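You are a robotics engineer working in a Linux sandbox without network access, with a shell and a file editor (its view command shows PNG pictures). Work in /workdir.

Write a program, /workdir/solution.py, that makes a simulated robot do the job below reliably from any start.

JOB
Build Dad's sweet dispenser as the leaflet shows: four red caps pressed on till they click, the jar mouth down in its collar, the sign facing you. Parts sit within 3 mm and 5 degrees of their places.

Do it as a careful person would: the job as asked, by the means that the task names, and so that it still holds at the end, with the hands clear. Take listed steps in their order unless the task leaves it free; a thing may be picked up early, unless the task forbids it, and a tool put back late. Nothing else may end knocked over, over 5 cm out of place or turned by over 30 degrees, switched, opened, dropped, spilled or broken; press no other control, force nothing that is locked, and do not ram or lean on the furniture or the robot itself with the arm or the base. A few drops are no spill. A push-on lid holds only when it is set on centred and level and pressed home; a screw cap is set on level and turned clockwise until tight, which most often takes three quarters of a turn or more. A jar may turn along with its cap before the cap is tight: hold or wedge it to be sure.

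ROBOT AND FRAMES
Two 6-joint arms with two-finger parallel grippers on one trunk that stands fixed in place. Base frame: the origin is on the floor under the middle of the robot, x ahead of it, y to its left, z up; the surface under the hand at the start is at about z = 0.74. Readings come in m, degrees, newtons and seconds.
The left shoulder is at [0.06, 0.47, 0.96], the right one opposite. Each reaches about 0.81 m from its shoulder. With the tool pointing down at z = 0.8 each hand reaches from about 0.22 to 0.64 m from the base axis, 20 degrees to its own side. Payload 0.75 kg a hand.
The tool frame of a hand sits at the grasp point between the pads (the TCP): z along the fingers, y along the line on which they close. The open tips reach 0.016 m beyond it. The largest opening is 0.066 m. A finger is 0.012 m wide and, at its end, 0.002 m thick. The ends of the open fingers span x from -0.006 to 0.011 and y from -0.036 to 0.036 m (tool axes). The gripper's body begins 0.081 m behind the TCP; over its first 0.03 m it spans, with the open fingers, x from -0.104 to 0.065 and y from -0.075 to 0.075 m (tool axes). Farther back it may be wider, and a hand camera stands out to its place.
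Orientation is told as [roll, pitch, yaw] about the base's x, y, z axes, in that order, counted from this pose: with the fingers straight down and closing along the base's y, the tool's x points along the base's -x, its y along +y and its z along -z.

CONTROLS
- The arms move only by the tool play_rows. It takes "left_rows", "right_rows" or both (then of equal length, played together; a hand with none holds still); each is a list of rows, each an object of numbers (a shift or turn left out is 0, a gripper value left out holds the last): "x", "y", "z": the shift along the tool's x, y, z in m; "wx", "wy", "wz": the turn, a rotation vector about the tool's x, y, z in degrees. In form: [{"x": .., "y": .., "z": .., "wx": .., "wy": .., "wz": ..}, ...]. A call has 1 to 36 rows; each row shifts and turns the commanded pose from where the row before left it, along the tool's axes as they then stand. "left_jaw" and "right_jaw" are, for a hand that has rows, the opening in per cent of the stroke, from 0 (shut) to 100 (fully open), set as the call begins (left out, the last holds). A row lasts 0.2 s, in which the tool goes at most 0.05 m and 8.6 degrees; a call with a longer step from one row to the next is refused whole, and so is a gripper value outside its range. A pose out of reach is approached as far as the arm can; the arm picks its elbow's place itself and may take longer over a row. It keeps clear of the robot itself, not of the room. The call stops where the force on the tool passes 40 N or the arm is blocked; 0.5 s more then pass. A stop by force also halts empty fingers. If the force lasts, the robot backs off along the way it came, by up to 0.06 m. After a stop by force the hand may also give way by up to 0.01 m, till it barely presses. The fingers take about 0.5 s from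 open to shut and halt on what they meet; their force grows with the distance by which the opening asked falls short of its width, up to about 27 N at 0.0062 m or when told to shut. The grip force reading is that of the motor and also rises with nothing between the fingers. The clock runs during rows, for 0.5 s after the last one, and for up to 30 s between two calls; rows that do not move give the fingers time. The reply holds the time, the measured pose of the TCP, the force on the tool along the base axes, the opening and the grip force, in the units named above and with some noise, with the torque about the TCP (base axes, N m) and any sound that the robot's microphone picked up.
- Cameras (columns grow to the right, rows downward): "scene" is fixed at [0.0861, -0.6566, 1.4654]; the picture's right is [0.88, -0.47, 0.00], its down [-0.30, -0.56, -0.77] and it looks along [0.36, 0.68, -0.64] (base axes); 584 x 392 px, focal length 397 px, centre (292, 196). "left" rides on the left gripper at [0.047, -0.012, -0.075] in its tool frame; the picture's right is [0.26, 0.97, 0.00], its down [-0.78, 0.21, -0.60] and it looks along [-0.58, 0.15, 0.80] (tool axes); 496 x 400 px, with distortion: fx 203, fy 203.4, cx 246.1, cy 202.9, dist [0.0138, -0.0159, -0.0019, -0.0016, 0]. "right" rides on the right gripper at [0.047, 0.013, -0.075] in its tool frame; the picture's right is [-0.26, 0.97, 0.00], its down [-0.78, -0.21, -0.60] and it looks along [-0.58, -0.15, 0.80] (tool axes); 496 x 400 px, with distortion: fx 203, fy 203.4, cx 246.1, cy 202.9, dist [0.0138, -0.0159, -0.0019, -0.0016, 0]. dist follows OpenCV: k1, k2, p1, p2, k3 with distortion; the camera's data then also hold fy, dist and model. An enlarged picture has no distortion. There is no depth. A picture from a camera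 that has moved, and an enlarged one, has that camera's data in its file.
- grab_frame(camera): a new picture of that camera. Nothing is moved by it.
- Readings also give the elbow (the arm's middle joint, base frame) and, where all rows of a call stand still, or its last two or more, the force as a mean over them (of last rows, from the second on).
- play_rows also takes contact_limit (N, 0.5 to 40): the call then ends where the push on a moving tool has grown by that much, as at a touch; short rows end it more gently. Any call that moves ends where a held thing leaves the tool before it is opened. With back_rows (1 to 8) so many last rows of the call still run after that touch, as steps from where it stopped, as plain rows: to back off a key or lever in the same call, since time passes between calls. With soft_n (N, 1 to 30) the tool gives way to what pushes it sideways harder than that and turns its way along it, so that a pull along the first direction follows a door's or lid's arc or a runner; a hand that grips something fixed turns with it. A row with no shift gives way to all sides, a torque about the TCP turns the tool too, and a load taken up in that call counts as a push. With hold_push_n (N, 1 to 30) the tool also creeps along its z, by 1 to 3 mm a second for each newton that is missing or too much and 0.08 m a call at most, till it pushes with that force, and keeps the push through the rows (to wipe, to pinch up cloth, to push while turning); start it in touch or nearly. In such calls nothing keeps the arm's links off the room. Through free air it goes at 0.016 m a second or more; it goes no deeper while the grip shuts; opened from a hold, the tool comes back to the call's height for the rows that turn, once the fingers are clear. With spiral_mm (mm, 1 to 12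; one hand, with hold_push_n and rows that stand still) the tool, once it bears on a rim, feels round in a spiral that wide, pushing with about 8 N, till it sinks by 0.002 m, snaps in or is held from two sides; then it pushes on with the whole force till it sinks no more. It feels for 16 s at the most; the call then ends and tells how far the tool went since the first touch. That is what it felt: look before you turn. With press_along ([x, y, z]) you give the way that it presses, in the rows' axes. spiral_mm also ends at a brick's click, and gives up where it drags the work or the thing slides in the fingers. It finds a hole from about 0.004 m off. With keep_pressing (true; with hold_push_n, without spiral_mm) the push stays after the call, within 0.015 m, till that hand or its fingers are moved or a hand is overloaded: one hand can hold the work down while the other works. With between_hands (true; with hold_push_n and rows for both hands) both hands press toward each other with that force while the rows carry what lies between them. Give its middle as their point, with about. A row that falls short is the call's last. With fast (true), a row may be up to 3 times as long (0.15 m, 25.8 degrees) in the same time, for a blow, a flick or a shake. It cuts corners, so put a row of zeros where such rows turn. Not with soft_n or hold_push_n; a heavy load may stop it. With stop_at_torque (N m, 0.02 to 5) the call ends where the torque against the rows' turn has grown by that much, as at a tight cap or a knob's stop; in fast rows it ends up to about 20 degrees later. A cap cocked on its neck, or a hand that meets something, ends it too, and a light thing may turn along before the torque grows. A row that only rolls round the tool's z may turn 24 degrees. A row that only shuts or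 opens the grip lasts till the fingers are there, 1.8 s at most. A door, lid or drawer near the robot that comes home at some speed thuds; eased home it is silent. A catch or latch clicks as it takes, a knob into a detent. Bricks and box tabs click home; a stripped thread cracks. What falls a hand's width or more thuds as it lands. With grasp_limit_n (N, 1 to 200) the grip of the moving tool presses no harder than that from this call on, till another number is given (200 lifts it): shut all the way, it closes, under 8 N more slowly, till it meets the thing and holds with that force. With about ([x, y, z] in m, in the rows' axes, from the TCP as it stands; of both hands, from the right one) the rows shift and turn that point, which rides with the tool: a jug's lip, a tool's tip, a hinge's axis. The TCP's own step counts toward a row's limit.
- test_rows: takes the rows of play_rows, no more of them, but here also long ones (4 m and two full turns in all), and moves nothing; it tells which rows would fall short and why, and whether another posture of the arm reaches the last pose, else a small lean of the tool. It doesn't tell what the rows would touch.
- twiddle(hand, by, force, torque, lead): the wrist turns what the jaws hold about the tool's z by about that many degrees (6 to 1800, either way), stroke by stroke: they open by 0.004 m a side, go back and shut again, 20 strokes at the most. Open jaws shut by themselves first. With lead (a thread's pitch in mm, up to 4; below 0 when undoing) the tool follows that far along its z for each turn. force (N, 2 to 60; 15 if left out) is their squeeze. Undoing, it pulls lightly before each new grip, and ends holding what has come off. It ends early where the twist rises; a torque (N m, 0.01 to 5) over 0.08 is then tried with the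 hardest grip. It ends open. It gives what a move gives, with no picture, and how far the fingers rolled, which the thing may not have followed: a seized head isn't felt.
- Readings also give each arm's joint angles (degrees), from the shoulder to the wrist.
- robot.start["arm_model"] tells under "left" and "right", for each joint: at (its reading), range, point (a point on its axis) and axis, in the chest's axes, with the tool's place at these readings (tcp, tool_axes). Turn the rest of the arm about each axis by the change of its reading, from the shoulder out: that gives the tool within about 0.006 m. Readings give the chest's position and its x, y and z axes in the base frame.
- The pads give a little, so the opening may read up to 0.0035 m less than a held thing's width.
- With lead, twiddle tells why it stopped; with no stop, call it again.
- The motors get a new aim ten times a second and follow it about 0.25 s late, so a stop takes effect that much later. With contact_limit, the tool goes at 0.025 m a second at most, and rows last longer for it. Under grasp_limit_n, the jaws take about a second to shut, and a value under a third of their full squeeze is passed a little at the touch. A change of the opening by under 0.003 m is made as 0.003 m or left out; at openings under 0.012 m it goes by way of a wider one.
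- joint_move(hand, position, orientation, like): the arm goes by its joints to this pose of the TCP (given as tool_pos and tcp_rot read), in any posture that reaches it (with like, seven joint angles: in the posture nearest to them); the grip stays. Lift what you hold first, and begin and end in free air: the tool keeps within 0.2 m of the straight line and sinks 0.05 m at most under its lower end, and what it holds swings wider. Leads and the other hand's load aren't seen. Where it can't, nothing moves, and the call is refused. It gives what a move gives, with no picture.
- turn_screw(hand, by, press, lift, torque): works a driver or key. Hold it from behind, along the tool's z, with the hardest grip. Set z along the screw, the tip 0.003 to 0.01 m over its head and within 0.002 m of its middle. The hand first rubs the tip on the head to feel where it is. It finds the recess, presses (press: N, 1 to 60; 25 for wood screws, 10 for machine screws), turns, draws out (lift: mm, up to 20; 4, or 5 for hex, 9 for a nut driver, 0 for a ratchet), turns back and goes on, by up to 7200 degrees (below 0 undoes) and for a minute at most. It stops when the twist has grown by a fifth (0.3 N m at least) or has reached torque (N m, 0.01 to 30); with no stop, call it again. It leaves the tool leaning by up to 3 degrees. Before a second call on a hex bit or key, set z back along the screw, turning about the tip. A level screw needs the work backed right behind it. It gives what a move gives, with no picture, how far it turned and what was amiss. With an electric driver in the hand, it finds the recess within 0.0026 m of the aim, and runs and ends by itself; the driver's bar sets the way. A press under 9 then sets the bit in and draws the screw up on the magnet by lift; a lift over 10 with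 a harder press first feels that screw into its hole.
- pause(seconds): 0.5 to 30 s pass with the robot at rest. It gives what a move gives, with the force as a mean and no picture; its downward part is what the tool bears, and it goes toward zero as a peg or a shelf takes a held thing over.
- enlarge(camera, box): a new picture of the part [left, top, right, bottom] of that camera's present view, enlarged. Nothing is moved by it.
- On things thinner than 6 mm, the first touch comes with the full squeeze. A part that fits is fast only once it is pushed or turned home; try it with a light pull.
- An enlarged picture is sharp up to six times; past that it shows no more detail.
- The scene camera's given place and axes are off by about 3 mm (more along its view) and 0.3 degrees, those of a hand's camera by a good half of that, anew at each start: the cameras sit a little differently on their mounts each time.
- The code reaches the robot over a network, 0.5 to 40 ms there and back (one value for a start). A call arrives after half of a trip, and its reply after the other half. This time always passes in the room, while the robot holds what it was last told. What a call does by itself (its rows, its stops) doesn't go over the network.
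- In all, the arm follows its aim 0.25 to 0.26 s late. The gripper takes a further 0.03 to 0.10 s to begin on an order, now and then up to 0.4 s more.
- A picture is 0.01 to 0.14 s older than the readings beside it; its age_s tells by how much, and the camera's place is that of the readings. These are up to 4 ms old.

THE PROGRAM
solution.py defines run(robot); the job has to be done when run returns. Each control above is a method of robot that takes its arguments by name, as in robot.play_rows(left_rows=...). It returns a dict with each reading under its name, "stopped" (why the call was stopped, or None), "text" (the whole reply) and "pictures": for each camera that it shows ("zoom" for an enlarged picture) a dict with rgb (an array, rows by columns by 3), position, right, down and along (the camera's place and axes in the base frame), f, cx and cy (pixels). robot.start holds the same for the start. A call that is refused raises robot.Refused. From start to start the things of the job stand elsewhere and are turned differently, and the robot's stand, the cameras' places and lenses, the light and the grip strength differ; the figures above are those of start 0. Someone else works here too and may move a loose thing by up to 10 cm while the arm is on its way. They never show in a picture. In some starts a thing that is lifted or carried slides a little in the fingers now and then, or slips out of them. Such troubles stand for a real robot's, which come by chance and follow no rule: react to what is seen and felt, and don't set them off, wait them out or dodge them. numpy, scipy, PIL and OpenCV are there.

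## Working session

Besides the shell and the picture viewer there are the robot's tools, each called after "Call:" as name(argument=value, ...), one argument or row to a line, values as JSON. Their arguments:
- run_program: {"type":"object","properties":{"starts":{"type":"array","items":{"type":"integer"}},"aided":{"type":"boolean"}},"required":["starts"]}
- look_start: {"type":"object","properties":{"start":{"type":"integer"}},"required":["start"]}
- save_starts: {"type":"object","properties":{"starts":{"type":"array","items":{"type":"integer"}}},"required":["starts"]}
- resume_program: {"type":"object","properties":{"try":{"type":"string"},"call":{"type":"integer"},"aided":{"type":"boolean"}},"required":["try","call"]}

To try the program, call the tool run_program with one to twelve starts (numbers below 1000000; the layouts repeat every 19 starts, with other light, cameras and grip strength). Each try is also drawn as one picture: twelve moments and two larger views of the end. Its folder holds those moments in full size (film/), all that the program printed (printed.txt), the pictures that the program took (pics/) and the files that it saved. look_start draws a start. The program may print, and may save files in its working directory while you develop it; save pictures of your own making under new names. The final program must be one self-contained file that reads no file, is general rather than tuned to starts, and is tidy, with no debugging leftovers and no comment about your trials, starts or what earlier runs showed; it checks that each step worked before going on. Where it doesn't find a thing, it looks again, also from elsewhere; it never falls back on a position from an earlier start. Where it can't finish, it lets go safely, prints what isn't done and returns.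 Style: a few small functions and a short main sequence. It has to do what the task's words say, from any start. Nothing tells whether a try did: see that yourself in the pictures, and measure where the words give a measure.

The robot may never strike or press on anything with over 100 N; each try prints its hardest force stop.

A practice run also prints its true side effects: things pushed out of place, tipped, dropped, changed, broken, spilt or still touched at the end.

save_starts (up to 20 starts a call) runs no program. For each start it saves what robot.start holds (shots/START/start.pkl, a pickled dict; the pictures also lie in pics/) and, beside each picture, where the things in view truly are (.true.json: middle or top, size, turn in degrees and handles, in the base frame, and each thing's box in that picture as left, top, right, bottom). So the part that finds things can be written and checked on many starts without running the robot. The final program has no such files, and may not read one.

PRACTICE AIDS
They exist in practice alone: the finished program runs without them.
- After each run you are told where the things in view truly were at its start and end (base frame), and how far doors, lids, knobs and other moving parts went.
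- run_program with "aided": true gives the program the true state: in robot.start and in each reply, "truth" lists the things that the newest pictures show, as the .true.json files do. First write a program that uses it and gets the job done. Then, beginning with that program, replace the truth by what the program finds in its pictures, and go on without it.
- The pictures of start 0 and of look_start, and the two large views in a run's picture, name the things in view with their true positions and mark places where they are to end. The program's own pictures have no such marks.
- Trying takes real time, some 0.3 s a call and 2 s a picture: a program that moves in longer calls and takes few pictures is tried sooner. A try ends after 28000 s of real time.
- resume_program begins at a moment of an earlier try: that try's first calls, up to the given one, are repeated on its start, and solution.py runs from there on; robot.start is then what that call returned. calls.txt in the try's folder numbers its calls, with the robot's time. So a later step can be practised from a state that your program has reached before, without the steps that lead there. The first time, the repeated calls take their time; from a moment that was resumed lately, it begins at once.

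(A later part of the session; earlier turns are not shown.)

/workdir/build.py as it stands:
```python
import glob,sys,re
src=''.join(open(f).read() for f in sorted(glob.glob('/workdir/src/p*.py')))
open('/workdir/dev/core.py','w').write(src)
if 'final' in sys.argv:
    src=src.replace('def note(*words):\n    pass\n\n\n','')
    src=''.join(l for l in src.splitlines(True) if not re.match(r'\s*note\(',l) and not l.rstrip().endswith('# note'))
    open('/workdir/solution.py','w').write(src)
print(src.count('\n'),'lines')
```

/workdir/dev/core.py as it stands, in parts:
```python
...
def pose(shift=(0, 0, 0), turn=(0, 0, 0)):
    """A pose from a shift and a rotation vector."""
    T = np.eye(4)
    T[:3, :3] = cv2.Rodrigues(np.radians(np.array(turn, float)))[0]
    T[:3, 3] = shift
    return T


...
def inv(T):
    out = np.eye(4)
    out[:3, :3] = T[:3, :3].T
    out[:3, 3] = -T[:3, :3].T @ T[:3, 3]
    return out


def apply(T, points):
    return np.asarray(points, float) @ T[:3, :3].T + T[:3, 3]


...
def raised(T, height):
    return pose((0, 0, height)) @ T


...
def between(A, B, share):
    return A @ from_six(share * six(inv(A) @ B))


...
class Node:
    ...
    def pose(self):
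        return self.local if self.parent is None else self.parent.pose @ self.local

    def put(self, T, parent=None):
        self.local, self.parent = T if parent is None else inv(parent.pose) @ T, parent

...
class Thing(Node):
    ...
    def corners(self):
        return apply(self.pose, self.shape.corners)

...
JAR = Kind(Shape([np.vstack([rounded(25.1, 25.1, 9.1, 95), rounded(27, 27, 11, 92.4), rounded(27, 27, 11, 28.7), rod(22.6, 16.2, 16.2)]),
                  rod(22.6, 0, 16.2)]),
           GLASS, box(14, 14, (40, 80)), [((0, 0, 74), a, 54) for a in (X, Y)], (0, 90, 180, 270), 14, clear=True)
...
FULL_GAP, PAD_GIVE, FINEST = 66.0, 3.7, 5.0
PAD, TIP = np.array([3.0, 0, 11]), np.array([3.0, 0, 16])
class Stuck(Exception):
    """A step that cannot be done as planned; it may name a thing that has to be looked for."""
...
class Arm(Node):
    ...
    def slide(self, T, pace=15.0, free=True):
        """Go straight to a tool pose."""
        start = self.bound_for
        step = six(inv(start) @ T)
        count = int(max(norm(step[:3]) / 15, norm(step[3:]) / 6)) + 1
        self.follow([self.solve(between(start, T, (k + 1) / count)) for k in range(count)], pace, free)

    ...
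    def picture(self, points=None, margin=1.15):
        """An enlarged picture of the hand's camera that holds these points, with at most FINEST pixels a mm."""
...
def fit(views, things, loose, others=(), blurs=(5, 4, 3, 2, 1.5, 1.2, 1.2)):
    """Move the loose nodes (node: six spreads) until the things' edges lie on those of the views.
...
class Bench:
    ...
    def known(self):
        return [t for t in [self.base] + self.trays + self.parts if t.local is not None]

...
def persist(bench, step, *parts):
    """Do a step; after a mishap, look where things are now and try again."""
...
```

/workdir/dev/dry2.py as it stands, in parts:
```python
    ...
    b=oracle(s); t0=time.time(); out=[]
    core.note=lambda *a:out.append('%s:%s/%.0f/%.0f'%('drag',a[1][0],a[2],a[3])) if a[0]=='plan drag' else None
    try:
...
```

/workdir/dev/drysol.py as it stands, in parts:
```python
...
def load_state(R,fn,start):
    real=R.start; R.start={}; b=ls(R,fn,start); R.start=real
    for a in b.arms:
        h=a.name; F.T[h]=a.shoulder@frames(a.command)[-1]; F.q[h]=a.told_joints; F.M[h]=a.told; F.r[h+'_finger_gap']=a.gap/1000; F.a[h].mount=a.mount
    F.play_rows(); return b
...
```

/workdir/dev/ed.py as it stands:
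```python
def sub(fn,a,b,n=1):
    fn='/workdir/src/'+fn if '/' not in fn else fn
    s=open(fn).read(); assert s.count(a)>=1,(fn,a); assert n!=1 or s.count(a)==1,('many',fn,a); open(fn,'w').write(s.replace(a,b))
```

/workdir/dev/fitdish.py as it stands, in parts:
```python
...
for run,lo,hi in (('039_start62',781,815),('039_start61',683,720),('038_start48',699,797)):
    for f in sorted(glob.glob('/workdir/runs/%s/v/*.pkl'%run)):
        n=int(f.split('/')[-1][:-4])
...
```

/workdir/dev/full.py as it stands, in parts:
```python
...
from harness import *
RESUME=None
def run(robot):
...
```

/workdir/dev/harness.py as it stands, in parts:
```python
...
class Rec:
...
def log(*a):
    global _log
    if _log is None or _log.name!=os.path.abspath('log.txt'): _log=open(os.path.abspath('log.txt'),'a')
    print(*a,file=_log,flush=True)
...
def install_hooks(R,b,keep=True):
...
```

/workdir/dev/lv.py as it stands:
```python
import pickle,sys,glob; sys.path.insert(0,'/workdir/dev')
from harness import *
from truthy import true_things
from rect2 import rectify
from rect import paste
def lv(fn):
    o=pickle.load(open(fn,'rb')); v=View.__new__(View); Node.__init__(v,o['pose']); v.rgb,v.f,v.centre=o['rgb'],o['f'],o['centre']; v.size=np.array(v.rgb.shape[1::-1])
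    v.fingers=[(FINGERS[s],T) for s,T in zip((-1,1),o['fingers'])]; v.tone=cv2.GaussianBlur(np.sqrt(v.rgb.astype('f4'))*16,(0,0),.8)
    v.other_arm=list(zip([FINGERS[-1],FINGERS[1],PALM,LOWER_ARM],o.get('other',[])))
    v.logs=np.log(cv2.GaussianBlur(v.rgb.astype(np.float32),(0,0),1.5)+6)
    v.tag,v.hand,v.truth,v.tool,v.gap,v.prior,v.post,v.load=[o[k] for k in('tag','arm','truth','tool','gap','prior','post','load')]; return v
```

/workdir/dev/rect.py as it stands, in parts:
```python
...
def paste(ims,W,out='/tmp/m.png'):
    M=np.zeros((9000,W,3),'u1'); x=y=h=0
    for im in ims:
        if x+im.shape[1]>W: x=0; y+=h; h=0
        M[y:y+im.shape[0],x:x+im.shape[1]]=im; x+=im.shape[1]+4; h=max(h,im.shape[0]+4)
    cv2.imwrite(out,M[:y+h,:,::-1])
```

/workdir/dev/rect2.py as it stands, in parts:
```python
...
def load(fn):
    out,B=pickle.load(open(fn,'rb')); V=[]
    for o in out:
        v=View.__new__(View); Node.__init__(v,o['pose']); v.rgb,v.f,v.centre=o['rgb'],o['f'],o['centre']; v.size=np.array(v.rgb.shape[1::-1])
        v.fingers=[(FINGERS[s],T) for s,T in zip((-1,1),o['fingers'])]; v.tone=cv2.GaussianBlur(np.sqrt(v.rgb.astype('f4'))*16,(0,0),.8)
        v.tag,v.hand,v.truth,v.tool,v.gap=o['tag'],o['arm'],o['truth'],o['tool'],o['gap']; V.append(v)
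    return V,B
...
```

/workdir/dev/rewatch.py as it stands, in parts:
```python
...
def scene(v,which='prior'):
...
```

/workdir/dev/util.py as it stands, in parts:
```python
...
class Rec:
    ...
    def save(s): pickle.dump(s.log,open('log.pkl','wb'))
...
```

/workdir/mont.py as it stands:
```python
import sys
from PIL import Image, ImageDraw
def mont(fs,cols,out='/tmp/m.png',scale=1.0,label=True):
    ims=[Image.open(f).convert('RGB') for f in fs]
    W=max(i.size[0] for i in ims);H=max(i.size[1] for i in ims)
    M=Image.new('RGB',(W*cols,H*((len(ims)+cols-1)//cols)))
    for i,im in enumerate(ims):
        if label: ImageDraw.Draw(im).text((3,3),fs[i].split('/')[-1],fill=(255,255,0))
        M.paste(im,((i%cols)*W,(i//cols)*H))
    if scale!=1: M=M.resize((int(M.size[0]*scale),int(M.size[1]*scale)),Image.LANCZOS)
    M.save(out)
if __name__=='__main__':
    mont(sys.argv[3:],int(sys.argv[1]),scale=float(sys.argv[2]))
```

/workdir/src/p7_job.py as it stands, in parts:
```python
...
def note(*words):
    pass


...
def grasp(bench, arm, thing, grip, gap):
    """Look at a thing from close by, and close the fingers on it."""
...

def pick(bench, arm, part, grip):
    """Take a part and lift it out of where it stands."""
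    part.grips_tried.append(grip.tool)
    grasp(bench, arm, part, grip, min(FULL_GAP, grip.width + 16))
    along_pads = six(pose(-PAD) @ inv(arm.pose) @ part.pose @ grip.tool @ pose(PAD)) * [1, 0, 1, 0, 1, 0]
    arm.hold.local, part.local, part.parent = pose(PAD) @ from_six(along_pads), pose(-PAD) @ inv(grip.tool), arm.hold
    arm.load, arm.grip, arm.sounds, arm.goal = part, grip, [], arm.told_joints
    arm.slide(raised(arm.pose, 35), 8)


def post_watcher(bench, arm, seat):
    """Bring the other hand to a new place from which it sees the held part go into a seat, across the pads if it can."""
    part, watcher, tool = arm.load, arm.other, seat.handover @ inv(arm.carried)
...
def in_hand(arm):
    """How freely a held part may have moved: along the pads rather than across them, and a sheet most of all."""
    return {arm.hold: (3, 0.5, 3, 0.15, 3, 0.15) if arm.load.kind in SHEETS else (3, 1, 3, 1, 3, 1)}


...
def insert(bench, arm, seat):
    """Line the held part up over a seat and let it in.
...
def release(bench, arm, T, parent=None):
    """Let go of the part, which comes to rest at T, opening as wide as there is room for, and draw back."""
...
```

```bash
cd /workdir && cat runs/047_start122/printed.txt; ls runs/047_start122/pics | wc -l; ls runs/047_start122/pics | head -5; sed -n 1,3p runs/047_start122/calls.txt | cut -c1-300; grep -n "enlarge" runs/047_start122/calls.txt | awk -F: '{print $2}' | awk '{printf "%s ",$1}'; ls runs/047_start122/film
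```

```text
Mishap: the drum is not where it was
Mishap: the dish is not where it was
The dispenser is built.
438
000_left.json
000_left.png
000_right.json
000_right.png
000_scene.json
1 2.8 s play_rows
2 7.1 s play_rows
3 11.2 s play_rows
4 6 8 10 12 14 16 18 21 23 25 27 29 31 33 35 38 40 42 45 47 49 52 54 56 58 67 70 73 79 81 91 92 94 95 109 110 119 120 125 126 129 140 141 143 144 156 157 166 167 172 173 176 186 187 189 190 204 205 209 210 219 220 225 226 228 229 246 247 251 252 275 276 280 281 283 284 288 289 301 302 307 308 311 320 322 324 326 337 338 340 341 350 351 373 374 379 380 383 393 394 396 397 405 406 422 423 428 429 432 442 443 445 446 457 458 470 471 476 477 481 489 490 492 493 505 506 516 517 522 523 526 535 554 565 566 568 569 580 581 590 591 600 611 630 640 641 643 644 655 656 662 663 674 683 684 686 687 699 700 708 709 720 729 730 732 733 744 745 754 755 765 774 775 777 778 789 790 799 800 805 806 810 819 821 823 825 835 836 838 839 850 851 852 853 858 859 862 872 873 875 876 892 893 897 898 912 913 919 920 925 926 929 931 934 936 00_0s.png
01_67s.png
02_140s.png
03_222s.png
04_311s.png
05_480s.png
06_671s.png
07_979s.png
08_1147s.png
09_1417s.png
10_1656s.png
11_1968s.png
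```

```bash
cd /workdir && python3 - <<'E'
from PIL import Image
import glob
fs=sorted(glob.glob('runs/047_start122/film/*.png'))
ims=[Image.open(f).convert('RGB') for f in fs]; print(ims[0].size)
w,h=ims[0].size
M=Image.new('RGB',(w*3,h*2))
for k,i in enumerate([0,3,4,5,6,7]): M.paste(ims[i],((k%3)*w,(k//3)*h))
M.save('/tmp/m.png')
E
ls runs/047_start122/pics | grep png | tr '\n' ' ' | cut -c1-1500
```

```text
(640, 400)
000_left.png 000_right.png 000_scene.png 005_zoom.png 008_zoom.png 010_zoom.png 013_zoom.png 015_zoom.png 018_zoom.png 020_zoom.png 023_zoom.png 027_zoom.png 029_zoom.png 032_zoom.png 034_zoom.png 037_zoom.png 039_zoom.png 042_zoom.png 044_zoom.png 048_zoom.png 051_zoom.png 053_zoom.png 057_zoom.png 060_zoom.png 062_zoom.png 066_zoom.png 069_zoom.png 071_zoom.png 074_zoom.png 084_zoom.png 087_zoom.png 091_zoom.png 098_zoom.png 100_zoom.png 112_zoom.png 113_zoom.png 115_zoom.png 116_zoom.png 132_zoom.png 133_zoom.png 143_zoom.png 144_zoom.png 150_zoom.png 151_zoom.png 154_zoom.png 167_zoom.png 168_zoom.png 170_zoom.png 171_zoom.png 184_zoom.png 185_zoom.png 195_zoom.png 196_zoom.png 202_zoom.png 203_zoom.png 206_zoom.png 217_zoom.png 218_zoom.png 221_zoom.png 222_zoom.png 237_zoom.png 238_zoom.png 242_zoom.png 243_zoom.png 254_zoom.png 255_zoom.png 261_zoom.png 262_zoom.png 264_zoom.png 265_zoom.png 283_zoom.png 284_zoom.png 289_zoom.png 290_zoom.png 315_zoom.png 316_zoom.png 320_zoom.png 321_zoom.png 323_zoom.png 324_zoom.png 329_zoom.png 330_zoom.png 343_zoom.png 344_zoom.png 349_zoom.png 350_zoom.png 353_zoom.png 363_zoom.png 365_zoom.png 367_zoom.png 369_zoom.png 381_zoom.png 382_zoom.png 384_zoom.png 385_zoom.png 394_zoom.png 395_zoom.png 419_zoom.png 420_zoom.png 425_zoom.png 426_zoom.png 429_zoom.png 440_zoom.png 441_zoom.png 443_zoom.png 444_zoom.png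 452_zoom.png 453_zoom.png 471_zoom.png 472_zoom.png 477_zoom.png 478_zoom.png 481_zoom.png 491_zoom.png 492_zoom.png 494
```

View /tmp/m.png

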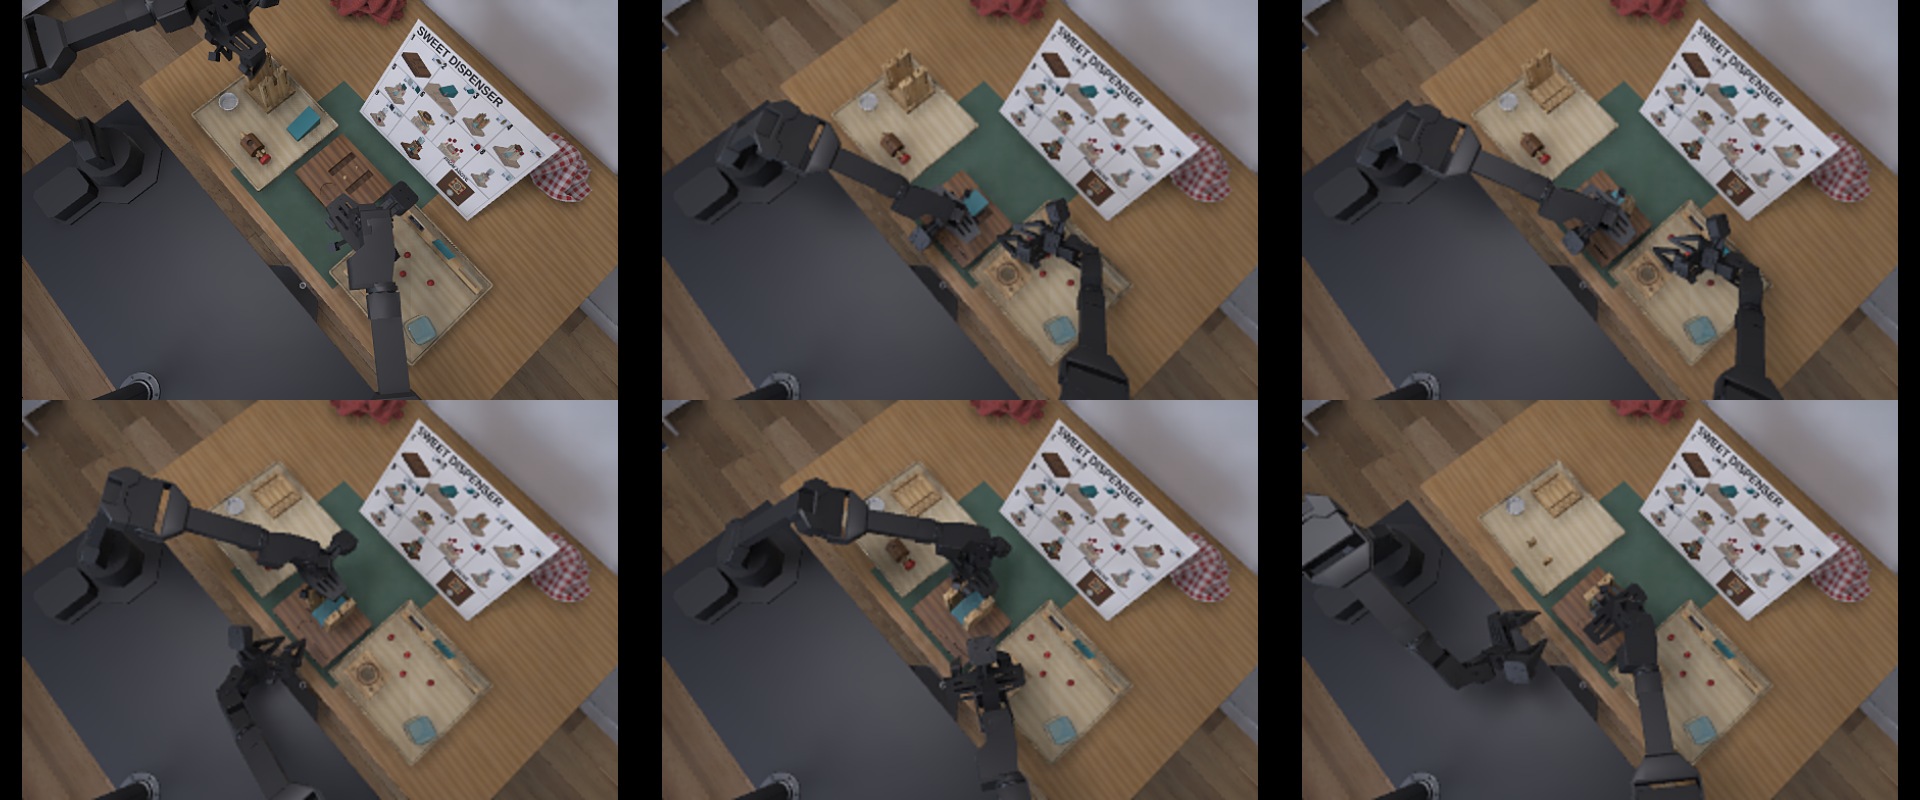

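```bash
cd /workdir && awk '$2>300 && $2<490' runs/047_start122/calls.txt | awk '{printf "%s:%s%s ",$1,$2,($4=="enlarge"?"P":"")}'; echo; python3 - <<'E'
import glob,json
for f in sorted(glob.glob('/workdir/runs/047_start122/pics/*_zoom.json')):
    d=json.load(open(f))
    n=int(f.split('/')[-1][:3])
    if 140<n<270: print(n,{k:v for k,v in d.items() if k in('position','time_s','camera','age_s')})
E
```

```text
142:302.6 143:302.6P 144:302.6P 145:304.1 146:305.4 147:306.7 148:308.1 149:309.4 150:310.7 151:312.0 152:315.4 153:318.7 154:323.2 155:326.5 156:326.6P 157:326.6P 158:328.1 159:331.4 160:334.7 161:336.1 162:337.4 163:338.7 164:340.0 165:341.4 166:341.4P 167:341.4P 168:342.7 169:344.0 170:346.9 171:348.2 172:348.3P 173:348.3P 174:353.6 175:360.0 176:360.0P 177:361.6 178:363.6 179:365.3 180:366.6 181:367.9 182:369.3 183:371.6 184:376.9 185:381.4 186:381.4P 187:381.4P 188:384.6 189:384.6P 190:384.7P 191:386.8 192:388.2 193:389.5 194:390.8 195:392.1 196:397.9 197:399.2 198:404.9 199:406.3 200:409.6 201:410.9 202:415.5 203:418.8 204:418.8P 205:418.8P 206:421.1 207:422.4 208:423.9 209:423.9P 210:424.0P 211:426.1 212:430.6 213:435.1 214:440.9 215:447.8 216:454.7 217:461.6 218:468.6 219:468.6P 220:468.6P 221:470.7 222:472.1 223:480.5 224:481.6 225:481.6P 226:481.6P 227:483.9 228:484.0P 229:484.0P 230:486.1 231:487.4 232:488.7 
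143 {'position': [0.3834, 0.0471, 0.876], 'age_s': 0.027}
144 {'position': [0.3963, -0.157, 0.8517], 'age_s': 0.032}
150 {'position': [0.3718, 0.0437, 0.9326], 'age_s': 0.029}
151 {'position': [0.3962, -0.1567, 0.8514], 'age_s': 0.024}
154 {'position': [0.5174, 0.3772, 1.0056], 'age_s': 0.037}
167 {'position': [0.3905, -0.0029, 0.9935], 'age_s': 0.033}
168 {'position': [0.3966, -0.2058, 0.8692], 'age_s': 0.028}
170 {'position': [0.398, 0.0179, 0.9524], 'age_s': 0.039}
171 {'position': [0.3967, -0.2055, 0.869], 'age_s': 0.043}
184 {'position': [0.3988, 0.0171, 0.9335], 'age_s': 0.036}
185 {'position': [0.3971, -0.2043, 0.8684], 'age_s': 0.031}
195 {'position': [0.3983, 0.0162, 0.9276], 'age_s': 0.025}
196 {'position': [0.397, -0.204, 0.8679], 'age_s': 0.019}
202 {'position': [0.3712, 0.02, 1.0146], 'age_s': 0.046}
203 {'position': [0.3969, -0.2038, 0.8677], 'age_s': 0.041}
206 {'position': [0.4219, 0.4481, 0.9894], 'age_s': 0.032}
217 {'position': [0.3251, 0.0825, 0.9635], 'age_s': 0.021}
218 {'position': [0.4456, -0.1583, 0.9462], 'age_s': 0.016}
221 {'position': [0.3272, 0.0646, 0.9477], 'age_s': 0.027}
222 {'position': [0.4457, -0.158, 0.9462], 'age_s': 0.022}
237 {'position': [0.3362, 0.0713, 0.9142], 'age_s': 0.036}
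238 {'position': [0.4462, -0.1572, 0.945], 'age_s': 0.031}
242 {'position': [0.3412, 0.0844, 0.9151], 'age_s': 0.038}
243 {'position': [0.4462, -0.1571, 0.9447], 'age_s': 0.043}
254 {'position': [0.3418, 0.0793, 0.9143], 'age_s': 0.025}
255 {'position': [0.446, -0.157, 0.9434], 'age_s': 0.03}
261 {'position': [0.3438, 0.0845, 0.9153], 'age_s': 0.039}
262 {'position': [0.1746, 0.0014, 0.8793], 'age_s': 0.044}
264 {'position': [0.3473, 0.0774, 0.9162], 'age_s': 0.029}
265 {'position': [0.1747, 0.0016, 0.8793], 'age_s': 0.024}
```

```bash
cd /workdir && cat > solution.py <<'E'
def run(robot):
    print(robot.start["text"][:900])
    r = robot.grab_frame(camera="scene")
    tr = r.get("truth"); tr = tr["things"] if isinstance(tr, dict) else tr
    for t in tr:
        if "tray" in t["name"] or "board" in t["name"] or "drum" in t["name"]: print(t["name"], t["centre"], t["yaw"], t["tilt"])
E
```

```text
(no output)
```

Call:
resume_program(
  try="047_start122",
  call=184,
  aided=true,
)

```text
start 122: the program ran to its end; ended at 377 s after 1 calls; force stops 0; side effects: cd cheek1 is still touched; picture: runs/048_start122/film.png
truly, at the start (base frame, m): oak dispenser base middle [0.47, 0.083, 0.759], turned -90.0 degrees; sweet chute middle [0.495, 0.275, 0.765], turned -90.0 degrees; grooved side board middle [0.495, 0.39, 0.816], turned -90.0 degrees; grooved side board middle [0.495, 0.46, 0.816], turned -90.0 degrees; dosing drum middle [0.349, 0.307, 0.773], turned -90.0 degrees; dispenser panel middle [0.53, -0.22, 0.78], turned -90.0 degrees; acrylic pane middle [0.53, -0.312, 0.78], turned -90.0 degrees; collared top plate middle [0.35, -0.14, 0.759], turned -90.0 degrees; upturned glass jar middle [0.346, -0.312, 0.793], turned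 76.0 degrees; sweet dish middle [0.383, 0.466, 0.755], turned -174.0 degrees; chalkboard sign middle [0.53, -0.128, 0.773], turned -90.0 degrees; dowel cap middle [0.46, -0.112, 0.754], turned -90.0 degrees; dowel cap middle [0.418, -0.199, 0.754], turned -15.0 degrees; dowel cap middle [0.46, -0.172, 0.754], turned -90.0 degrees; dowel cap middle [0.455, -0.261, 0.754], turned 7.0 degrees; fittings tray middle [0.425, -0.22, 0.751], turned -90.0 degrees
truly, at the end (base frame, m): oak dispenser base middle [0.36, 0.044, 0.759], turned -90.0 degrees; sweet chute middle [0.385, 0.044, 0.789], turned -90.0 degrees; grooved side board middle [0.385, 0.01, 0.824], turned 90.0 degrees; grooved side board middle [0.384, 0.098, 0.843], turned -90.0 degrees; dosing drum middle [0.35, 0.287, 0.773], turned -92.0 degrees; dispenser panel middle [0.53, -0.22, 0.78], turned -90.0 degrees; acrylic pane middle [0.53, -0.312, 0.78], turned -90.0 degrees; collared top plate middle [0.35, -0.14, 0.759], turned -90.0 degrees; upturned glass jar middle [0.346, -0.312, 0.793], turned 76.0 degrees; sweet dish middle [0.388, 0.444, 0.755], turned -176.0 degrees; chalkboard sign middle [0.53, -0.128, 0.773], turned -90.0 degrees; dowel cap middle [0.46, -0.112, 0.754], turned -90.0 degrees; dowel cap middle [0.418, -0.199, 0.754], turned -15.0 degrees; dowel cap middle [0.46, -0.172, 0.754], turned -90.0 degrees; dowel cap middle [0.455, -0.261, 0.754], turned 7.0 degrees; woodwork tray middle [0.427, 0.336, 0.759], turned -92.0 degrees
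time: 376.9
left_tool_pos: [0.3886, 0.0947, 0.9021]
left_tcp_rot: [4.8, -12.7, -5.6]
left_contact_force: [-4.9, 7.0, -0.9]
left_mean force: [-5.16, 7.72, -1.19]
left_wrist_torque: [0.02, 0.1, -0.05]
left_finger_gap: 0.0175
left_grasp_force: 25.2
left_joint angles: [53.8, 28.8, 0.0, 80.2, -13.8, 66.7, 53.7]
left_elbow: [0.1761, 0.3111, 1.1939]
right_tool_pos: [0.2594, -0.443, 1.1121]
right_tcp_rot: [-3.0, -0.1, -0.5]
right_contact_force: [1.5, 0.3, 0.3]
right_mean force: [1.16, 0.78, -0.22]
right_wrist_torque: [0.06, -0.03, 0.05]
right_finger_gap: 0.0659
right_grasp_force: 0.2
right_joint angles: [10.6, -28.6, 0.0, 107.1, -3.0, 102.0, 10.5]
right_elbow: [-0.0299, -0.487, 1.2521]
left joints allow a turn about the tool's z of: [230.0, -120.0]
chest position: [-0.0001, 0.0, 0.96]
chest axes: [[1.0, 0.0, 0.0], [0.0, 1.0, 0.0], [0.0, 0.0, 1.0]]
grooved side board [0.385, 0.01, 0.824] 90.0 0
grooved side board [0.384, 0.098, 0.843] -90.0 5
dosing drum [0.35, 0.287, 0.773] -92.0 9
chalkboard sign [0.53, -0.128, 0.773] -90.0 0
woodwork tray [0.427, 0.336, 0.759] -92.0 0
```

Call:
resume_program(
  try="047_start122",
  call=183,
  aided=true,
)

```text
start 122: the program ran to its end; ended at 372 s after 1 calls; force stops 0; side effects: cd cheek1 is still touched; picture: runs/049_start122/film.png
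truly, at the start (base frame, m): oak dispenser base middle [0.47, 0.083, 0.759], turned -90.0 degrees; sweet chute middle [0.495, 0.275, 0.765], turned -90.0 degrees; grooved side board middle [0.495, 0.39, 0.816], turned -90.0 degrees; grooved side board middle [0.495, 0.46, 0.816], turned -90.0 degrees; dosing drum middle [0.349, 0.307, 0.773], turned -90.0 degrees; dispenser panel middle [0.53, -0.22, 0.78], turned -90.0 degrees; acrylic pane middle [0.53, -0.312, 0.78], turned -90.0 degrees; collared top plate middle [0.35, -0.14, 0.759], turned -90.0 degrees; upturned glass jar middle [0.346, -0.312, 0.793], turned 76.0 degrees; sweet dish middle [0.383, 0.466, 0.755], turned -174.0 degrees; chalkboard sign middle [0.53, -0.128, 0.773], turned -90.0 degrees; dowel cap middle [0.46, -0.112, 0.754], turned -90.0 degrees; dowel cap middle [0.418, -0.199, 0.754], turned -15.0 degrees; dowel cap middle [0.46, -0.172, 0.754], turned -90.0 degrees; dowel cap middle [0.455, -0.261, 0.754], turned 7.0 degrees; fittings tray middle [0.425, -0.22, 0.751], turned -90.0 degrees
truly, at the end (base frame, m): oak dispenser base middle [0.36, 0.044, 0.759], turned -90.0 degrees; sweet chute middle [0.385, 0.044, 0.789], turned -90.0 degrees; grooved side board middle [0.385, 0.01, 0.824], turned 90.0 degrees; grooved side board middle [0.496, 0.462, 0.817], turned -90.0 degrees; dosing drum middle [0.349, 0.308, 0.773], turned -90.0 degrees; dispenser panel middle [0.53, -0.22, 0.78], turned -90.0 degrees; acrylic pane middle [0.53, -0.312, 0.78], turned -90.0 degrees; collared top plate middle [0.35, -0.14, 0.759], turned -90.0 degrees; upturned glass jar middle [0.346, -0.312, 0.793], turned 76.0 degrees; sweet dish middle [0.383, 0.466, 0.755], turned -174.0 degrees; chalkboard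 sign middle [0.53, -0.128, 0.773], turned -90.0 degrees; dowel cap middle [0.46, -0.112, 0.754], turned -90.0 degrees; dowel cap middle [0.418, -0.199, 0.754], turned -15.0 degrees; dowel cap middle [0.46, -0.172, 0.754], turned -90.0 degrees; dowel cap middle [0.455, -0.261, 0.754], turned 7.0 degrees; woodwork tray middle [0.425, 0.36, 0.759], turned -90.0 degrees
time: 371.6
left_tool_pos: [0.4974, 0.4608, 0.8635]
left_tcp_rot: [3.7, -8.6, -5.8]
left_contact_force: [-1.2, -0.9, -0.3]
left_mean force: [-0.62, -0.97, -1.63]
left_wrist_torque: [0.04, -0.09, 0.06]
left_finger_gap: 0.0174
left_grasp_force: 25.2
left_joint angles: [2.7, 19.2, 0.0, 103.7, -4.3, 48.4, -0.2]
left_elbow: [0.2151, 0.4631, 1.2239]
right_tool_pos: [0.2595, -0.4428, 1.1121]
right_tcp_rot: [-3.0, -0.1, -0.4]
right_contact_force: [1.6, 0.5, 0.3]
right_mean force: [1.31, 0.89, -0.3]
right_wrist_torque: [0.07, -0.05, 0.05]
right_finger_gap: 0.0659
right_grasp_force: 0.2
right_joint angles: [10.7, -28.6, 0.0, 107.1, -3.0, 101.9, 10.5]
right_elbow: [-0.0299, -0.487, 1.2521]
left joints allow a turn about the tool's z of: [170.0, -170.0]
chest position: [-0.0001, 0.0, 0.96]
chest axes: [[1.0, 0.0, 0.0], [0.0, 1.0, 0.0], [0.0, 0.0, 1.0]]
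grooved side board [0.385, 0.01, 0.824] 90.0 0
grooved side board [0.496, 0.462, 0.817] -90.0 1
dosing drum [0.349, 0.308, 0.773] -90.0 9
chalkboard sign [0.53, -0.128, 0.773] -90.0 0
woodwork tray [0.425, 0.36, 0.759] -90.0 0
```

```bash
cd /workdir && awk '($1>=126 && $1<=142)||($1>=172&&$1<=188)' runs/047_start122/calls.txt | awk '{printf "%s:%.1f%s ",$1,$2-p,($4=="enlarge"?"P":""); p=$2}'; echo; python3 mont.py 3 0.8 runs/047_start122/pics/{206,217,218,221,222,237}_zoom.png
```

```text
126:261.4P 127:5.5 128:6.9 129:0.0P 130:1.6 131:1.9 132:1.9 133:1.4 134:1.3 135:1.3 136:1.4 137:2.3 138:7.3 139:5.4 140:0.0P 141:0.1P 142:2.9 172:45.7P 173:0.0P 174:5.3 175:6.4 176:0.0P 177:1.6 178:2.0 179:1.7 180:1.3 181:1.3 182:1.4 183:2.3 184:5.3 185:4.5 186:0.0P 187:0.0P 188:3.2 
```

View /tmp/m.png

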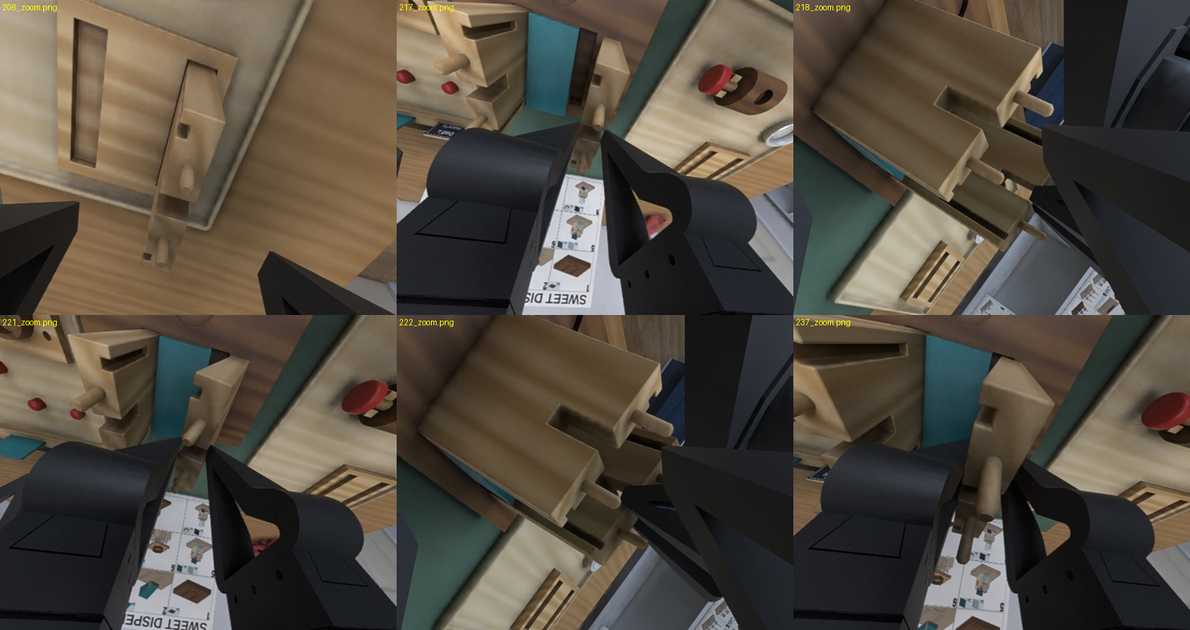

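Call:
resume_program(
  try="047_start122",
  call=182,
  aided=true,
)

```text
start 122: the program ran to its end; ended at 369 s after 1 calls; force stops 0; side effects: cd cheek1 is still touched; picture: runs/050_start122/film.png
truly, at the start (base frame, m): oak dispenser base middle [0.47, 0.083, 0.759], turned -90.0 degrees; sweet chute middle [0.495, 0.275, 0.765], turned -90.0 degrees; grooved side board middle [0.495, 0.39, 0.816], turned -90.0 degrees; grooved side board middle [0.495, 0.46, 0.816], turned -90.0 degrees; dosing drum middle [0.349, 0.307, 0.773], turned -90.0 degrees; dispenser panel middle [0.53, -0.22, 0.78], turned -90.0 degrees; acrylic pane middle [0.53, -0.312, 0.78], turned -90.0 degrees; collared top plate middle [0.35, -0.14, 0.759], turned -90.0 degrees; upturned glass jar middle [0.346, -0.312, 0.793], turned 76.0 degrees; sweet dish middle [0.383, 0.466, 0.755], turned -174.0 degrees; chalkboard sign middle [0.53, -0.128, 0.773], turned -90.0 degrees; dowel cap middle [0.46, -0.112, 0.754], turned -90.0 degrees; dowel cap middle [0.418, -0.199, 0.754], turned -15.0 degrees; dowel cap middle [0.46, -0.172, 0.754], turned -90.0 degrees; dowel cap middle [0.455, -0.261, 0.754], turned 7.0 degrees; fittings tray middle [0.425, -0.22, 0.751], turned -90.0 degrees
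truly, at the end (base frame, m): oak dispenser base middle [0.36, 0.044, 0.759], turned -90.0 degrees; sweet chute middle [0.385, 0.044, 0.789], turned -90.0 degrees; grooved side board middle [0.385, 0.01, 0.824], turned 90.0 degrees; grooved side board middle [0.495, 0.461, 0.816], turned -90.0 degrees; dosing drum middle [0.349, 0.308, 0.773], turned -90.0 degrees; dispenser panel middle [0.53, -0.22, 0.78], turned -90.0 degrees; acrylic pane middle [0.53, -0.312, 0.78], turned -90.0 degrees; collared top plate middle [0.35, -0.14, 0.759], turned -90.0 degrees; upturned glass jar middle [0.346, -0.312, 0.793], turned 76.0 degrees; sweet dish middle [0.383, 0.466, 0.755], turned -174.0 degrees; chalkboard sign middle [0.53, -0.128, 0.773], turned -90.0 degrees; dowel cap middle [0.46, -0.112, 0.754], turned -90.0 degrees; dowel cap middle [0.418, -0.199, 0.754], turned -15.0 degrees; dowel cap middle [0.46, -0.172, 0.754], turned -90.0 degrees; dowel cap middle [0.455, -0.261, 0.754], turned 7.0 degrees; woodwork tray middle [0.425, 0.36, 0.759], turned -90.0 degrees
time: 369.3
left_tool_pos: [0.498, 0.4587, 0.8301]
left_tcp_rot: [3.4, -8.8, -6.0]
left_contact_force: [3.1, -1.1, -0.1]
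left_mean force: [3.4, -1.23, -1.25]
left_wrist_torque: [0.06, 0.16, 0.07]
left_finger_gap: 0.0176
left_grasp_force: 25.2
left_joint angles: [2.8, 22.9, 0.0, 105.4, -4.2, 42.9, -0.2]
left_elbow: [0.2321, 0.4621, 1.2129]
right_tool_pos: [0.2596, -0.4427, 1.112]
right_tcp_rot: [-2.9, -0.1, -0.4]
right_contact_force: [1.7, 0.6, 0.3]
right_mean force: [1.36, 1.05, -0.24]
right_wrist_torque: [0.08, -0.06, 0.06]
right_finger_gap: 0.0659
right_grasp_force: 0.2
right_joint angles: [10.7, -28.6, 0.0, 107.1, -3.0, 101.9, 10.4]
right_elbow: [-0.0299, -0.487, 1.2521]
left joints allow a turn about the tool's z of: [170.0, -170.0]
chest position: [-0.0001, 0.0, 0.96]
chest axes: [[1.0, 0.0, 0.0], [0.0, 1.0, 0.0], [0.0, 0.0, 1.0]]
grooved side board [0.385, 0.01, 0.824] 90.0 0
grooved side board [0.495, 0.461, 0.816] -90.0 1
dosing drum [0.349, 0.308, 0.773] -90.0 9
chalkboard sign [0.53, -0.128, 0.773] -90.0 0
woodwork tray [0.425, 0.36, 0.759] -90.0 0
```

```bash
cd /workdir && grep -l "\.pkl" dev/*.py | tr '\n' ' '; grep -n "def " dev/*.py | grep -i "view\|load" | head; sed -n 110,222p src/p1_geo.py | grep -n -A22 "class Node"; cat dev/ed.py; nproc
```

```text
dev/camdata.py dev/camfit.py dev/dry.py dev/findtest.py dev/fitdims.py dev/fitdish.py dev/fitfinger.py dev/harness.py dev/ikfit.py dev/movedtest.py dev/rect.py dev/rewatch.py dev/st.py dev/sysid.py dev/truthy.py dev/util.py dev/zoom.py dev/core.py:717:    def __init__(self, view, thing, others):
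dev/core.py:749:def fit(views, things, loose, others=(), blurs=(5, 4, 3, 2, 1.5, 1.2, 1.2)):
dev/core.py:777:def rank_poses(view, thing, turns, shifts, spread, count):
dev/core.py:802:def best_fit(view, thing, poses, spreads, others=()):
dev/core.py:1060:def spread_for(view, point, step):
dev/core.py:1070:def shows_most(bench, view, thing):
dev/core.py:1074:def likeness(bench, views, thing):
dev/core.py:1085:def standing_poses(bench, view, thing, centre, reach):
dev/core.py:1100:def guesses(bench, views, thing, centre, reach):
dev/core.py:1112:def find(bench, views, thing, centre, reach):
99:class Node:
100-    """Something that has a pose, in the room or riding on a parent."""
101-
102-    def __init__(self, local=None, parent=None):
103-        self.local, self.parent = local, parent
104-
105-    @property
106-    def pose(self):
107-        return self.local if self.parent is None else self.parent.pose @ self.local
108-
109-    def put(self, T, parent=None):
110-        self.local, self.parent = T if parent is None else inv(parent.pose) @ T, parent
111-
112-    def chain(self):
113-        return [self] + ([] if self.parent is None else self.parent.chain())
def sub(fn,a,b,n=1):
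    fn='/workdir/src/'+fn if '/' not in fn else fn
    s=open(fn).read(); assert s.count(a)>=1,(fn,a); assert n!=1 or s.count(a)==1,('many',fn,a); open(fn,'w').write(s.replace(a,b))
2
```

```bash
cd /workdir && cat dev/rewatch.py
```

```text
from lv import *
from dry import Fake
def scene(v,which='prior'):
    b=Bench(Fake(1)); P=getattr(v,which)
    b.base.put(P['base'])
    for t in b.trays: t.put(P[t.name])
    for p in b.parts:
        if p.name in P:
            T=P[p.name]; p.put(T)
            if any(norm(six(inv(s.pose)@T))<2 for s in b.seats(p)) and p.name!=v.load: p.put(T,b.base)
    return b
def replay(run,pairs,hold0=None):
    C=None
    for n in pairs:
        V=[lv(glob.glob('/workdir/runs/%s*/v/%03d.pkl'%(run,k))[0]) for k in (n,n+1)]
        b=scene(V[0]); a=[x for x in b.arms if x.name==V[0].hand][0]; part=[p for p in b.parts if p.name==V[0].load][0]
        a.local=V[0].tool; a.load=part; a.hold.local=pose(PAD)
        if C is None: C=inv(a.pose)@part.pose; C=hold0(C) if hold0 else C
        part.put(a.pose@C,a.hold)
        if n!=pairs[0] and carry: a.hold.local=H
        it=iter(V); a.picture=a.other.picture=lambda *x,**k:next(it); a.other.watching=True
        seat=min(b.seats(part),key=lambda s:norm(six(inv(s.pose)@part.pose)[3:])); out=[]
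        core.note=lambda *x:out.append(x)
        watch(b,a,seat); H=a.hold.local
        print(n,[x[1] for x in out if 'in hand' in x[0]][0],six(inv(pose(PAD))@H),'at',six(inv(seat.pose)@part.pose))
def planar(C):
    y=C[1,:3]; k=np.argmax(abs(y)); want=np.sign(y[k])*Y; have=C[:3,k]; ax=np.degrees(np.cross(have,want)); return pose(PAD,ax)@pose(-PAD)@C
if __name__=='__main__':
  for carry,sp in ((0,(3,1,3,1,3,1)),(0,(3,.5,3,.12,3,.12)),(1,(3,.5,3,.12,3,.12)),(1,(1.5,.3,1.5,.08,1.5,.08))):
    core.IN_HAND=sp; print(carry,sp); replay('034',[249,252,263,268,284,299,308],planar)
```

```bash
cd /workdir/dev && python3 - <<'E'
from ed import sub
sub('p7_job.py','''def pick(bench, arm, part, grip):
    """Take a part and lift it out of where it stands."""
    part.grips_tried.append(grip.tool)
    grasp(bench, arm, part, grip, min(FULL_GAP, grip.width + 16))
''','''def lifted_share(bench, arm, start):
    """Look what share of the hand's lift the held part has gone along from where it stood, and allow for that."""
    part, holds, results = arm.load, (start @ inv(arm.load.local), arm.hold.pose), []
    view = arm.picture(np.vstack([part.corners, apply(start, part.shape.corners)]), 1.25)
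    for share in np.linspace(1, 0, 8):
        arm.hold.put(between(*holds, share), arm)
        results.append((fit([view], [part], in_hand(arm), bench.known()) - 0.15 * (share < 1), share))
        if results[0][0] > 0.75:
            break
    score, share = max(results)
    note(" lifted", part.name, np.array([r[0] for r in results]) * 10, share)
    share = share if score > 0.45 else 1
    arm.hold.put(between(*holds, share), arm)
    return share


def pick(bench, arm, part, grip):
    """Take a part and lift it out of where it stands; if it stays behind, let go of it again."""
    part.grips_tried.append(grip.tool)
    grasp(bench, arm, part, grip, min(FULL_GAP, grip.width + 16))
    start, parent = part.pose, part.parent
''')
sub('p7_job.py','''    arm.slide(raised(arm.pose, 35), 8)
''','''    arm.slide(raised(arm.pose, 35), 8)
    if lifted_share(bench, arm, start) < 0.2:
        release(bench, arm, start, parent)
        raise Stuck("the %s has not come up with the hand" % part.name)
''')
E
cd .. && python3 build.py && cat > dev/lifttest.py <<'E'
from rewatch import *
import sys,collections
res=collections.defaultdict(list)
for run in sys.argv[1:]:
    last=None
    for f in sorted(glob.glob('/workdir/runs/%s/v/*.pkl'%run)):
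        d=pickle.load(open(f,'rb'))
        if not d['load'] or d['load']==last: continue
        last=d['load']; v=lv(f); row=[]
        for slid in (0,33,19):
            b=scene(v); a=[x for x in b.arms if x.name==v.hand][0]; part=[p for p in b.parts if p.name==v.load][0]
            a.local=v.tool; a.load=part; a.hold.local=pose(PAD); T=raised(part.pose,slid); part.put(T,a.hold)
            a.picture=lambda *x,**k:v; out=[]; core.note=lambda *x:out.append(x)
            s=lifted_share(b,a,raised(T,-33)); row.append('%2.0f(%s)'%(33*(1-s),'%.0f/%.0f'%(out[0][2][0],out[0][2].max())))
        res[v.load.split()[0] if 'cap' in v.load else v.load.split()[-1]].append(' '.join(row))
for k,v in res.items(): print('%-6s'%k,' | '.join(v))
E
cd dev && (timeout 560 python3 lifttest.py 044_start{96,100,102,104} > /tmp/l1.txt 2>&1 & timeout 560 python3 lifttest.py 044_start{108,109,110,113} > /tmp/l2.txt 2>&1; wait); cat /tmp/l1.txt /tmp/l2.txt
```

```text
1885 lines
chute   0(10/10) 33(3/8) 19(2/8) |  0(10/10) 33(2/8) 19(2/8) |  0(10/10) 33(5/8) 19(4/8) |  0(10/10) 33(4/8) 19(3/8)
board   0(10/10) 33(4/8) 24(4/8) |  0(9/9) 33(5/8) 19(6/8) |  0(9/9) 33(3/8) 19(3/8) |  0(10/10) 33(4/8) 19(5/8) |  0(9/9) 33(5/8) 19(5/8) |  0(6/6) 28(5/7) 14(4/7) |  0(9/9) 28(3/8) 14(4/8) |  0(9/9) 28(3/8) 14(4/8)
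drum    0(8/8) 33(3/6) 19(2/6) |  0(6/6) 28(2/7) 14(3/7) |  0(9/9) 33(3/7) 19(3/7) |  0(8/8) 33(3/7) 19(3/7)
pane    0(8/8) 33(5/6) 14(3/6) |  0(10/10) 33(3/8) 19(5/8) |  0(9/9) 33(5/7) 28(7/8) |  0(9/9) 33(4/8) 19(5/8)
panel   0(7/7) 28(3/6) 14(4/6) |  0(10/10) 28(2/8) 33(4/8) |  0(9/9) 33(2/8) 28(4/8) |  0(8/8) 33(2/7) 24(5/8)
plate   0(10/10) 33(3/8) 19(3/8) |  0(9/9) 33(3/8) 24(3/8) |  0(9/9) 28(3/8) 19(4/8) |  0(9/9) 28(3/8) 14(3/8)
cap     0(9/9) 33(4/8) 19(4/8) |  0(9/9) 33(2/8) 19(2/8) |  0(10/10) 33(6/8) 19(3/8) |  0(9/9) 33(4/8) 19(5/8) |  0(9/9) 33(2/8) 19(3/8) |  0(9/9) 33(3/7) 24(2/7) |  0(10/10) 33(4/8) 19(2/8) |  0(9/9) 33(2/7) 19(3/7) |  0(9/9) 33(4/8) 19(4/8) |  0(9/9) 33(2/7) 24(3/8) |  0(10/10) 33(7/8) 19(4/8) |  0(9/9) 33(5/8) 19(5/8) |  0(9/9) 33(4/8) 19(4/8) |  0(9/9) 28(3/8) 14(4/8) |  0(9/9) 33(2/8) 24(4/8) |  0(9/9) 33(5/7) 19(4/7)
jar     0(9/9) 33(1/7) 19(3/7) |  0(8/8) 33(3/7) 19(1/7) |  0(8/8) 33(2/7) 19(1/7) |  0(8/8) 33(2/7) 19(1/7)
dish    0(2/2)  0(5/5) 14(4/5) |  0(8/8) 33(3/7) 19(3/7) |  0(9/9) 33(3/7) 19(3/7) |  0(8/8) 33(4/6) 19(3/6)
sign    0(9/9) 33(4/8) 19(6/8) |  0(10/10) 28(4/8) 33(7/8) |  0(10/10) 33(3/8) 28(4/8) |  0(9/9) 33(4/8) 24(4/8)
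chute   0(10/10) 33(2/8) 24(2/8) |  0(10/10) 28(3/8) 28(3/8) |  0(10/10) 33(2/8) 24(5/8) |  0(10/10) 33(1/8) 28(2/8)
board   0(9/9) 33(3/8) 19(3/8) |  0(9/9) 33(6/8) 19(5/8) |  0(9/9) 33(4/8) 19(4/8) |  0(9/9) 28(4/8) 14(4/8) |  0(9/9) 33(2/8) 19(3/8) |  0(9/9) 33(4/8) 19(4/8) |  0(9/9) 33(4/8) 19(4/8) |  0(9/9) 33(3/7) 24(3/8)
drum    0(8/8) 33(3/7) 24(3/7) |  0(8/8) 33(3/6) 19(3/6) |  0(8/8) 28(3/7) 14(3/7) |  0(8/8) 33(3/7) 14(3/7)
pane    0(7/7) 33(4/6) 19(4/6) |  0(8/8) 33(5/7) 19(4/7) |  0(8/8) 33(4/6) 28(4/7) |  0(9/9) 33(3/8) 28(4/8)
panel   0(9/9) 33(2/7) 28(4/8) |  0(9/9) 33(2/8) 33(5/8) |  0(8/8) 28(5/8) 24(4/8) |  0(8/8) 28(3/7) 19(3/7)
plate   0(10/10) 28(3/8) 14(4/8) |  0(10/10) 33(3/8) 24(4/8) |  0(9/9) 33(3/8) 19(4/8) |  0(10/10) 28(3/8) 14(4/8)
cap     0(9/9) 33(3/8) 19(2/8) |  0(10/10) 33(2/8) 19(2/8) |  0(9/9) 28(3/8) 14(4/8) |  0(9/9) 28(2/8) 14(3/8) |  0(9/9) 33(5/8) 19(4/8) |  0(9/9) 24(4/8)  9(5/8) |  0(9/9) 33(4/8) 19(5/8) |  0(9/9) 33(2/8) 19(6/8) |  0(9/9) 28(4/8) 19(5/8) |  0(9/9) 28(3/8) 14(6/8) |  0(9/9) 28(5/8) 14(5/8) |  0(10/10) 33(6/8) 19(3/8) |  0(10/10) 33(5/8) 19(2/8) |  0(9/9) 33(4/7) 19(4/7) |  0(9/9) 33(3/8) 24(4/8) |  0(10/10) 33(7/8) 19(2/8)
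jar     0(9/9) 33(2/8) 19(4/8) |  0(8/8) 33(2/6) 19(2/6) |  0(8/8) 33(0/6) 19(2/6) |  0(8/8) 33(1/7) 19(1/7)
dish    0(8/8) 33(4/7) 19(4/7) |  0(6/6)  0(5/5) 14(3/5) |  0(8/8) 33(3/7) 19(3/7) |  0(8/8) 33(2/6) 19(2/6)
sign    0(9/9) 24(2/7) 24(6/7) |  0(9/9) 28(3/7) 14(6/7) |  0(9/9) 33(6/8) 24(2/8) |  0(10/10) 28(4/8) 28(6/8)
```

```bash
cd /workdir/dev && python3 - <<'E'
from ed import sub
sub('p7_job.py','''        results.append((fit([view], [part], in_hand(arm), bench.known()) - 0.15 * (share < 1), share))
        if results[0][0] > 0.75:
            break
''','''        if results and (results[0][0] > 0.75 or part.corners[:, 2].max() < apply(arm.pose, TIP)[2]):
            break
        results.append((fit([view], [part], in_hand(arm), bench.known()) - 0.15 * (share < 1), share))
''')
E
cd .. && python3 build.py && cat > dev/expjar.py <<'E'
import sys; sys.path.insert(0,'/workdir/dev')
from harness import *
RESUME=None
def run(robot):
    R=Rec(robot)
    try:
        b=load_state(R,*RESUME); install_hooks(R,b)
        jar=[p for p in b.parts if p.kind is JAR][0]
        for n in range(9):
            persist(b,install,jar)
            log('SEATED',n,R.n,[(t['name'][:9],t['centre'],t['yaw'],t['tilt']) for t in R.truth if any(k in t['name'] for k in('jar','plate','base'))])
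            jar.put(jar.pose)
            if n%3==2: jar.grips_tried=[]
    except Exception: log(traceback.format_exc()); print(traceback.format_exc()[-120:])
    CUR['flush']()
E
sed "s#^RESUME=None#RESUME=(\"/workdir/runs/044_start108/state_cap_4.pkl\",108)#" dev/expjar.py > solution.py; grep "== state cap_4" runs/044_start108/log.txt; timeout 500 python3 dev/drysol.py | cut -c1-200
```

```text
1885 lines
== state cap_4 call 637 time 1273.6 1313.8 cpu 95
#1029   creep -1.1 [-0.1  0.1  1.3 -0.6 -0.4  0. ]
#1030   creep -1.9 [-0.2  0.1  1.3 -0.6 -0.4  0. ]
#1031   creep -2.7 [-0.1  0.1  1.3 -0.6 -0.5  0. ]
#1032   creep -3.5 [-0.1  0.2  1.3 -0.5 -0.4  0. ]
#1034   align [9.] [0. 0. 0. 0. 0. 0.]
#1034   align [9.] [0. 0. 0. 0. 0. 0.]
#1034   in hand [9.] [0. 0. 0. 0. 0. 0.]
#1034  watch 2 9.0 [0. 0. 0. 0. 0. 0.] at [-0.1  0.2  1.3 -0.5 -0.4  0. ] rise 1.7
#1040   align [9.] [0. 0. 0. 0. 0. 0.]
#1040   align [9.] [0. 0. 0. 0. 0. 0.]
#1040 inspect jar [9.] [0. 0. 0. 0. 0. 0.]
SEATED 8 1040 []
```

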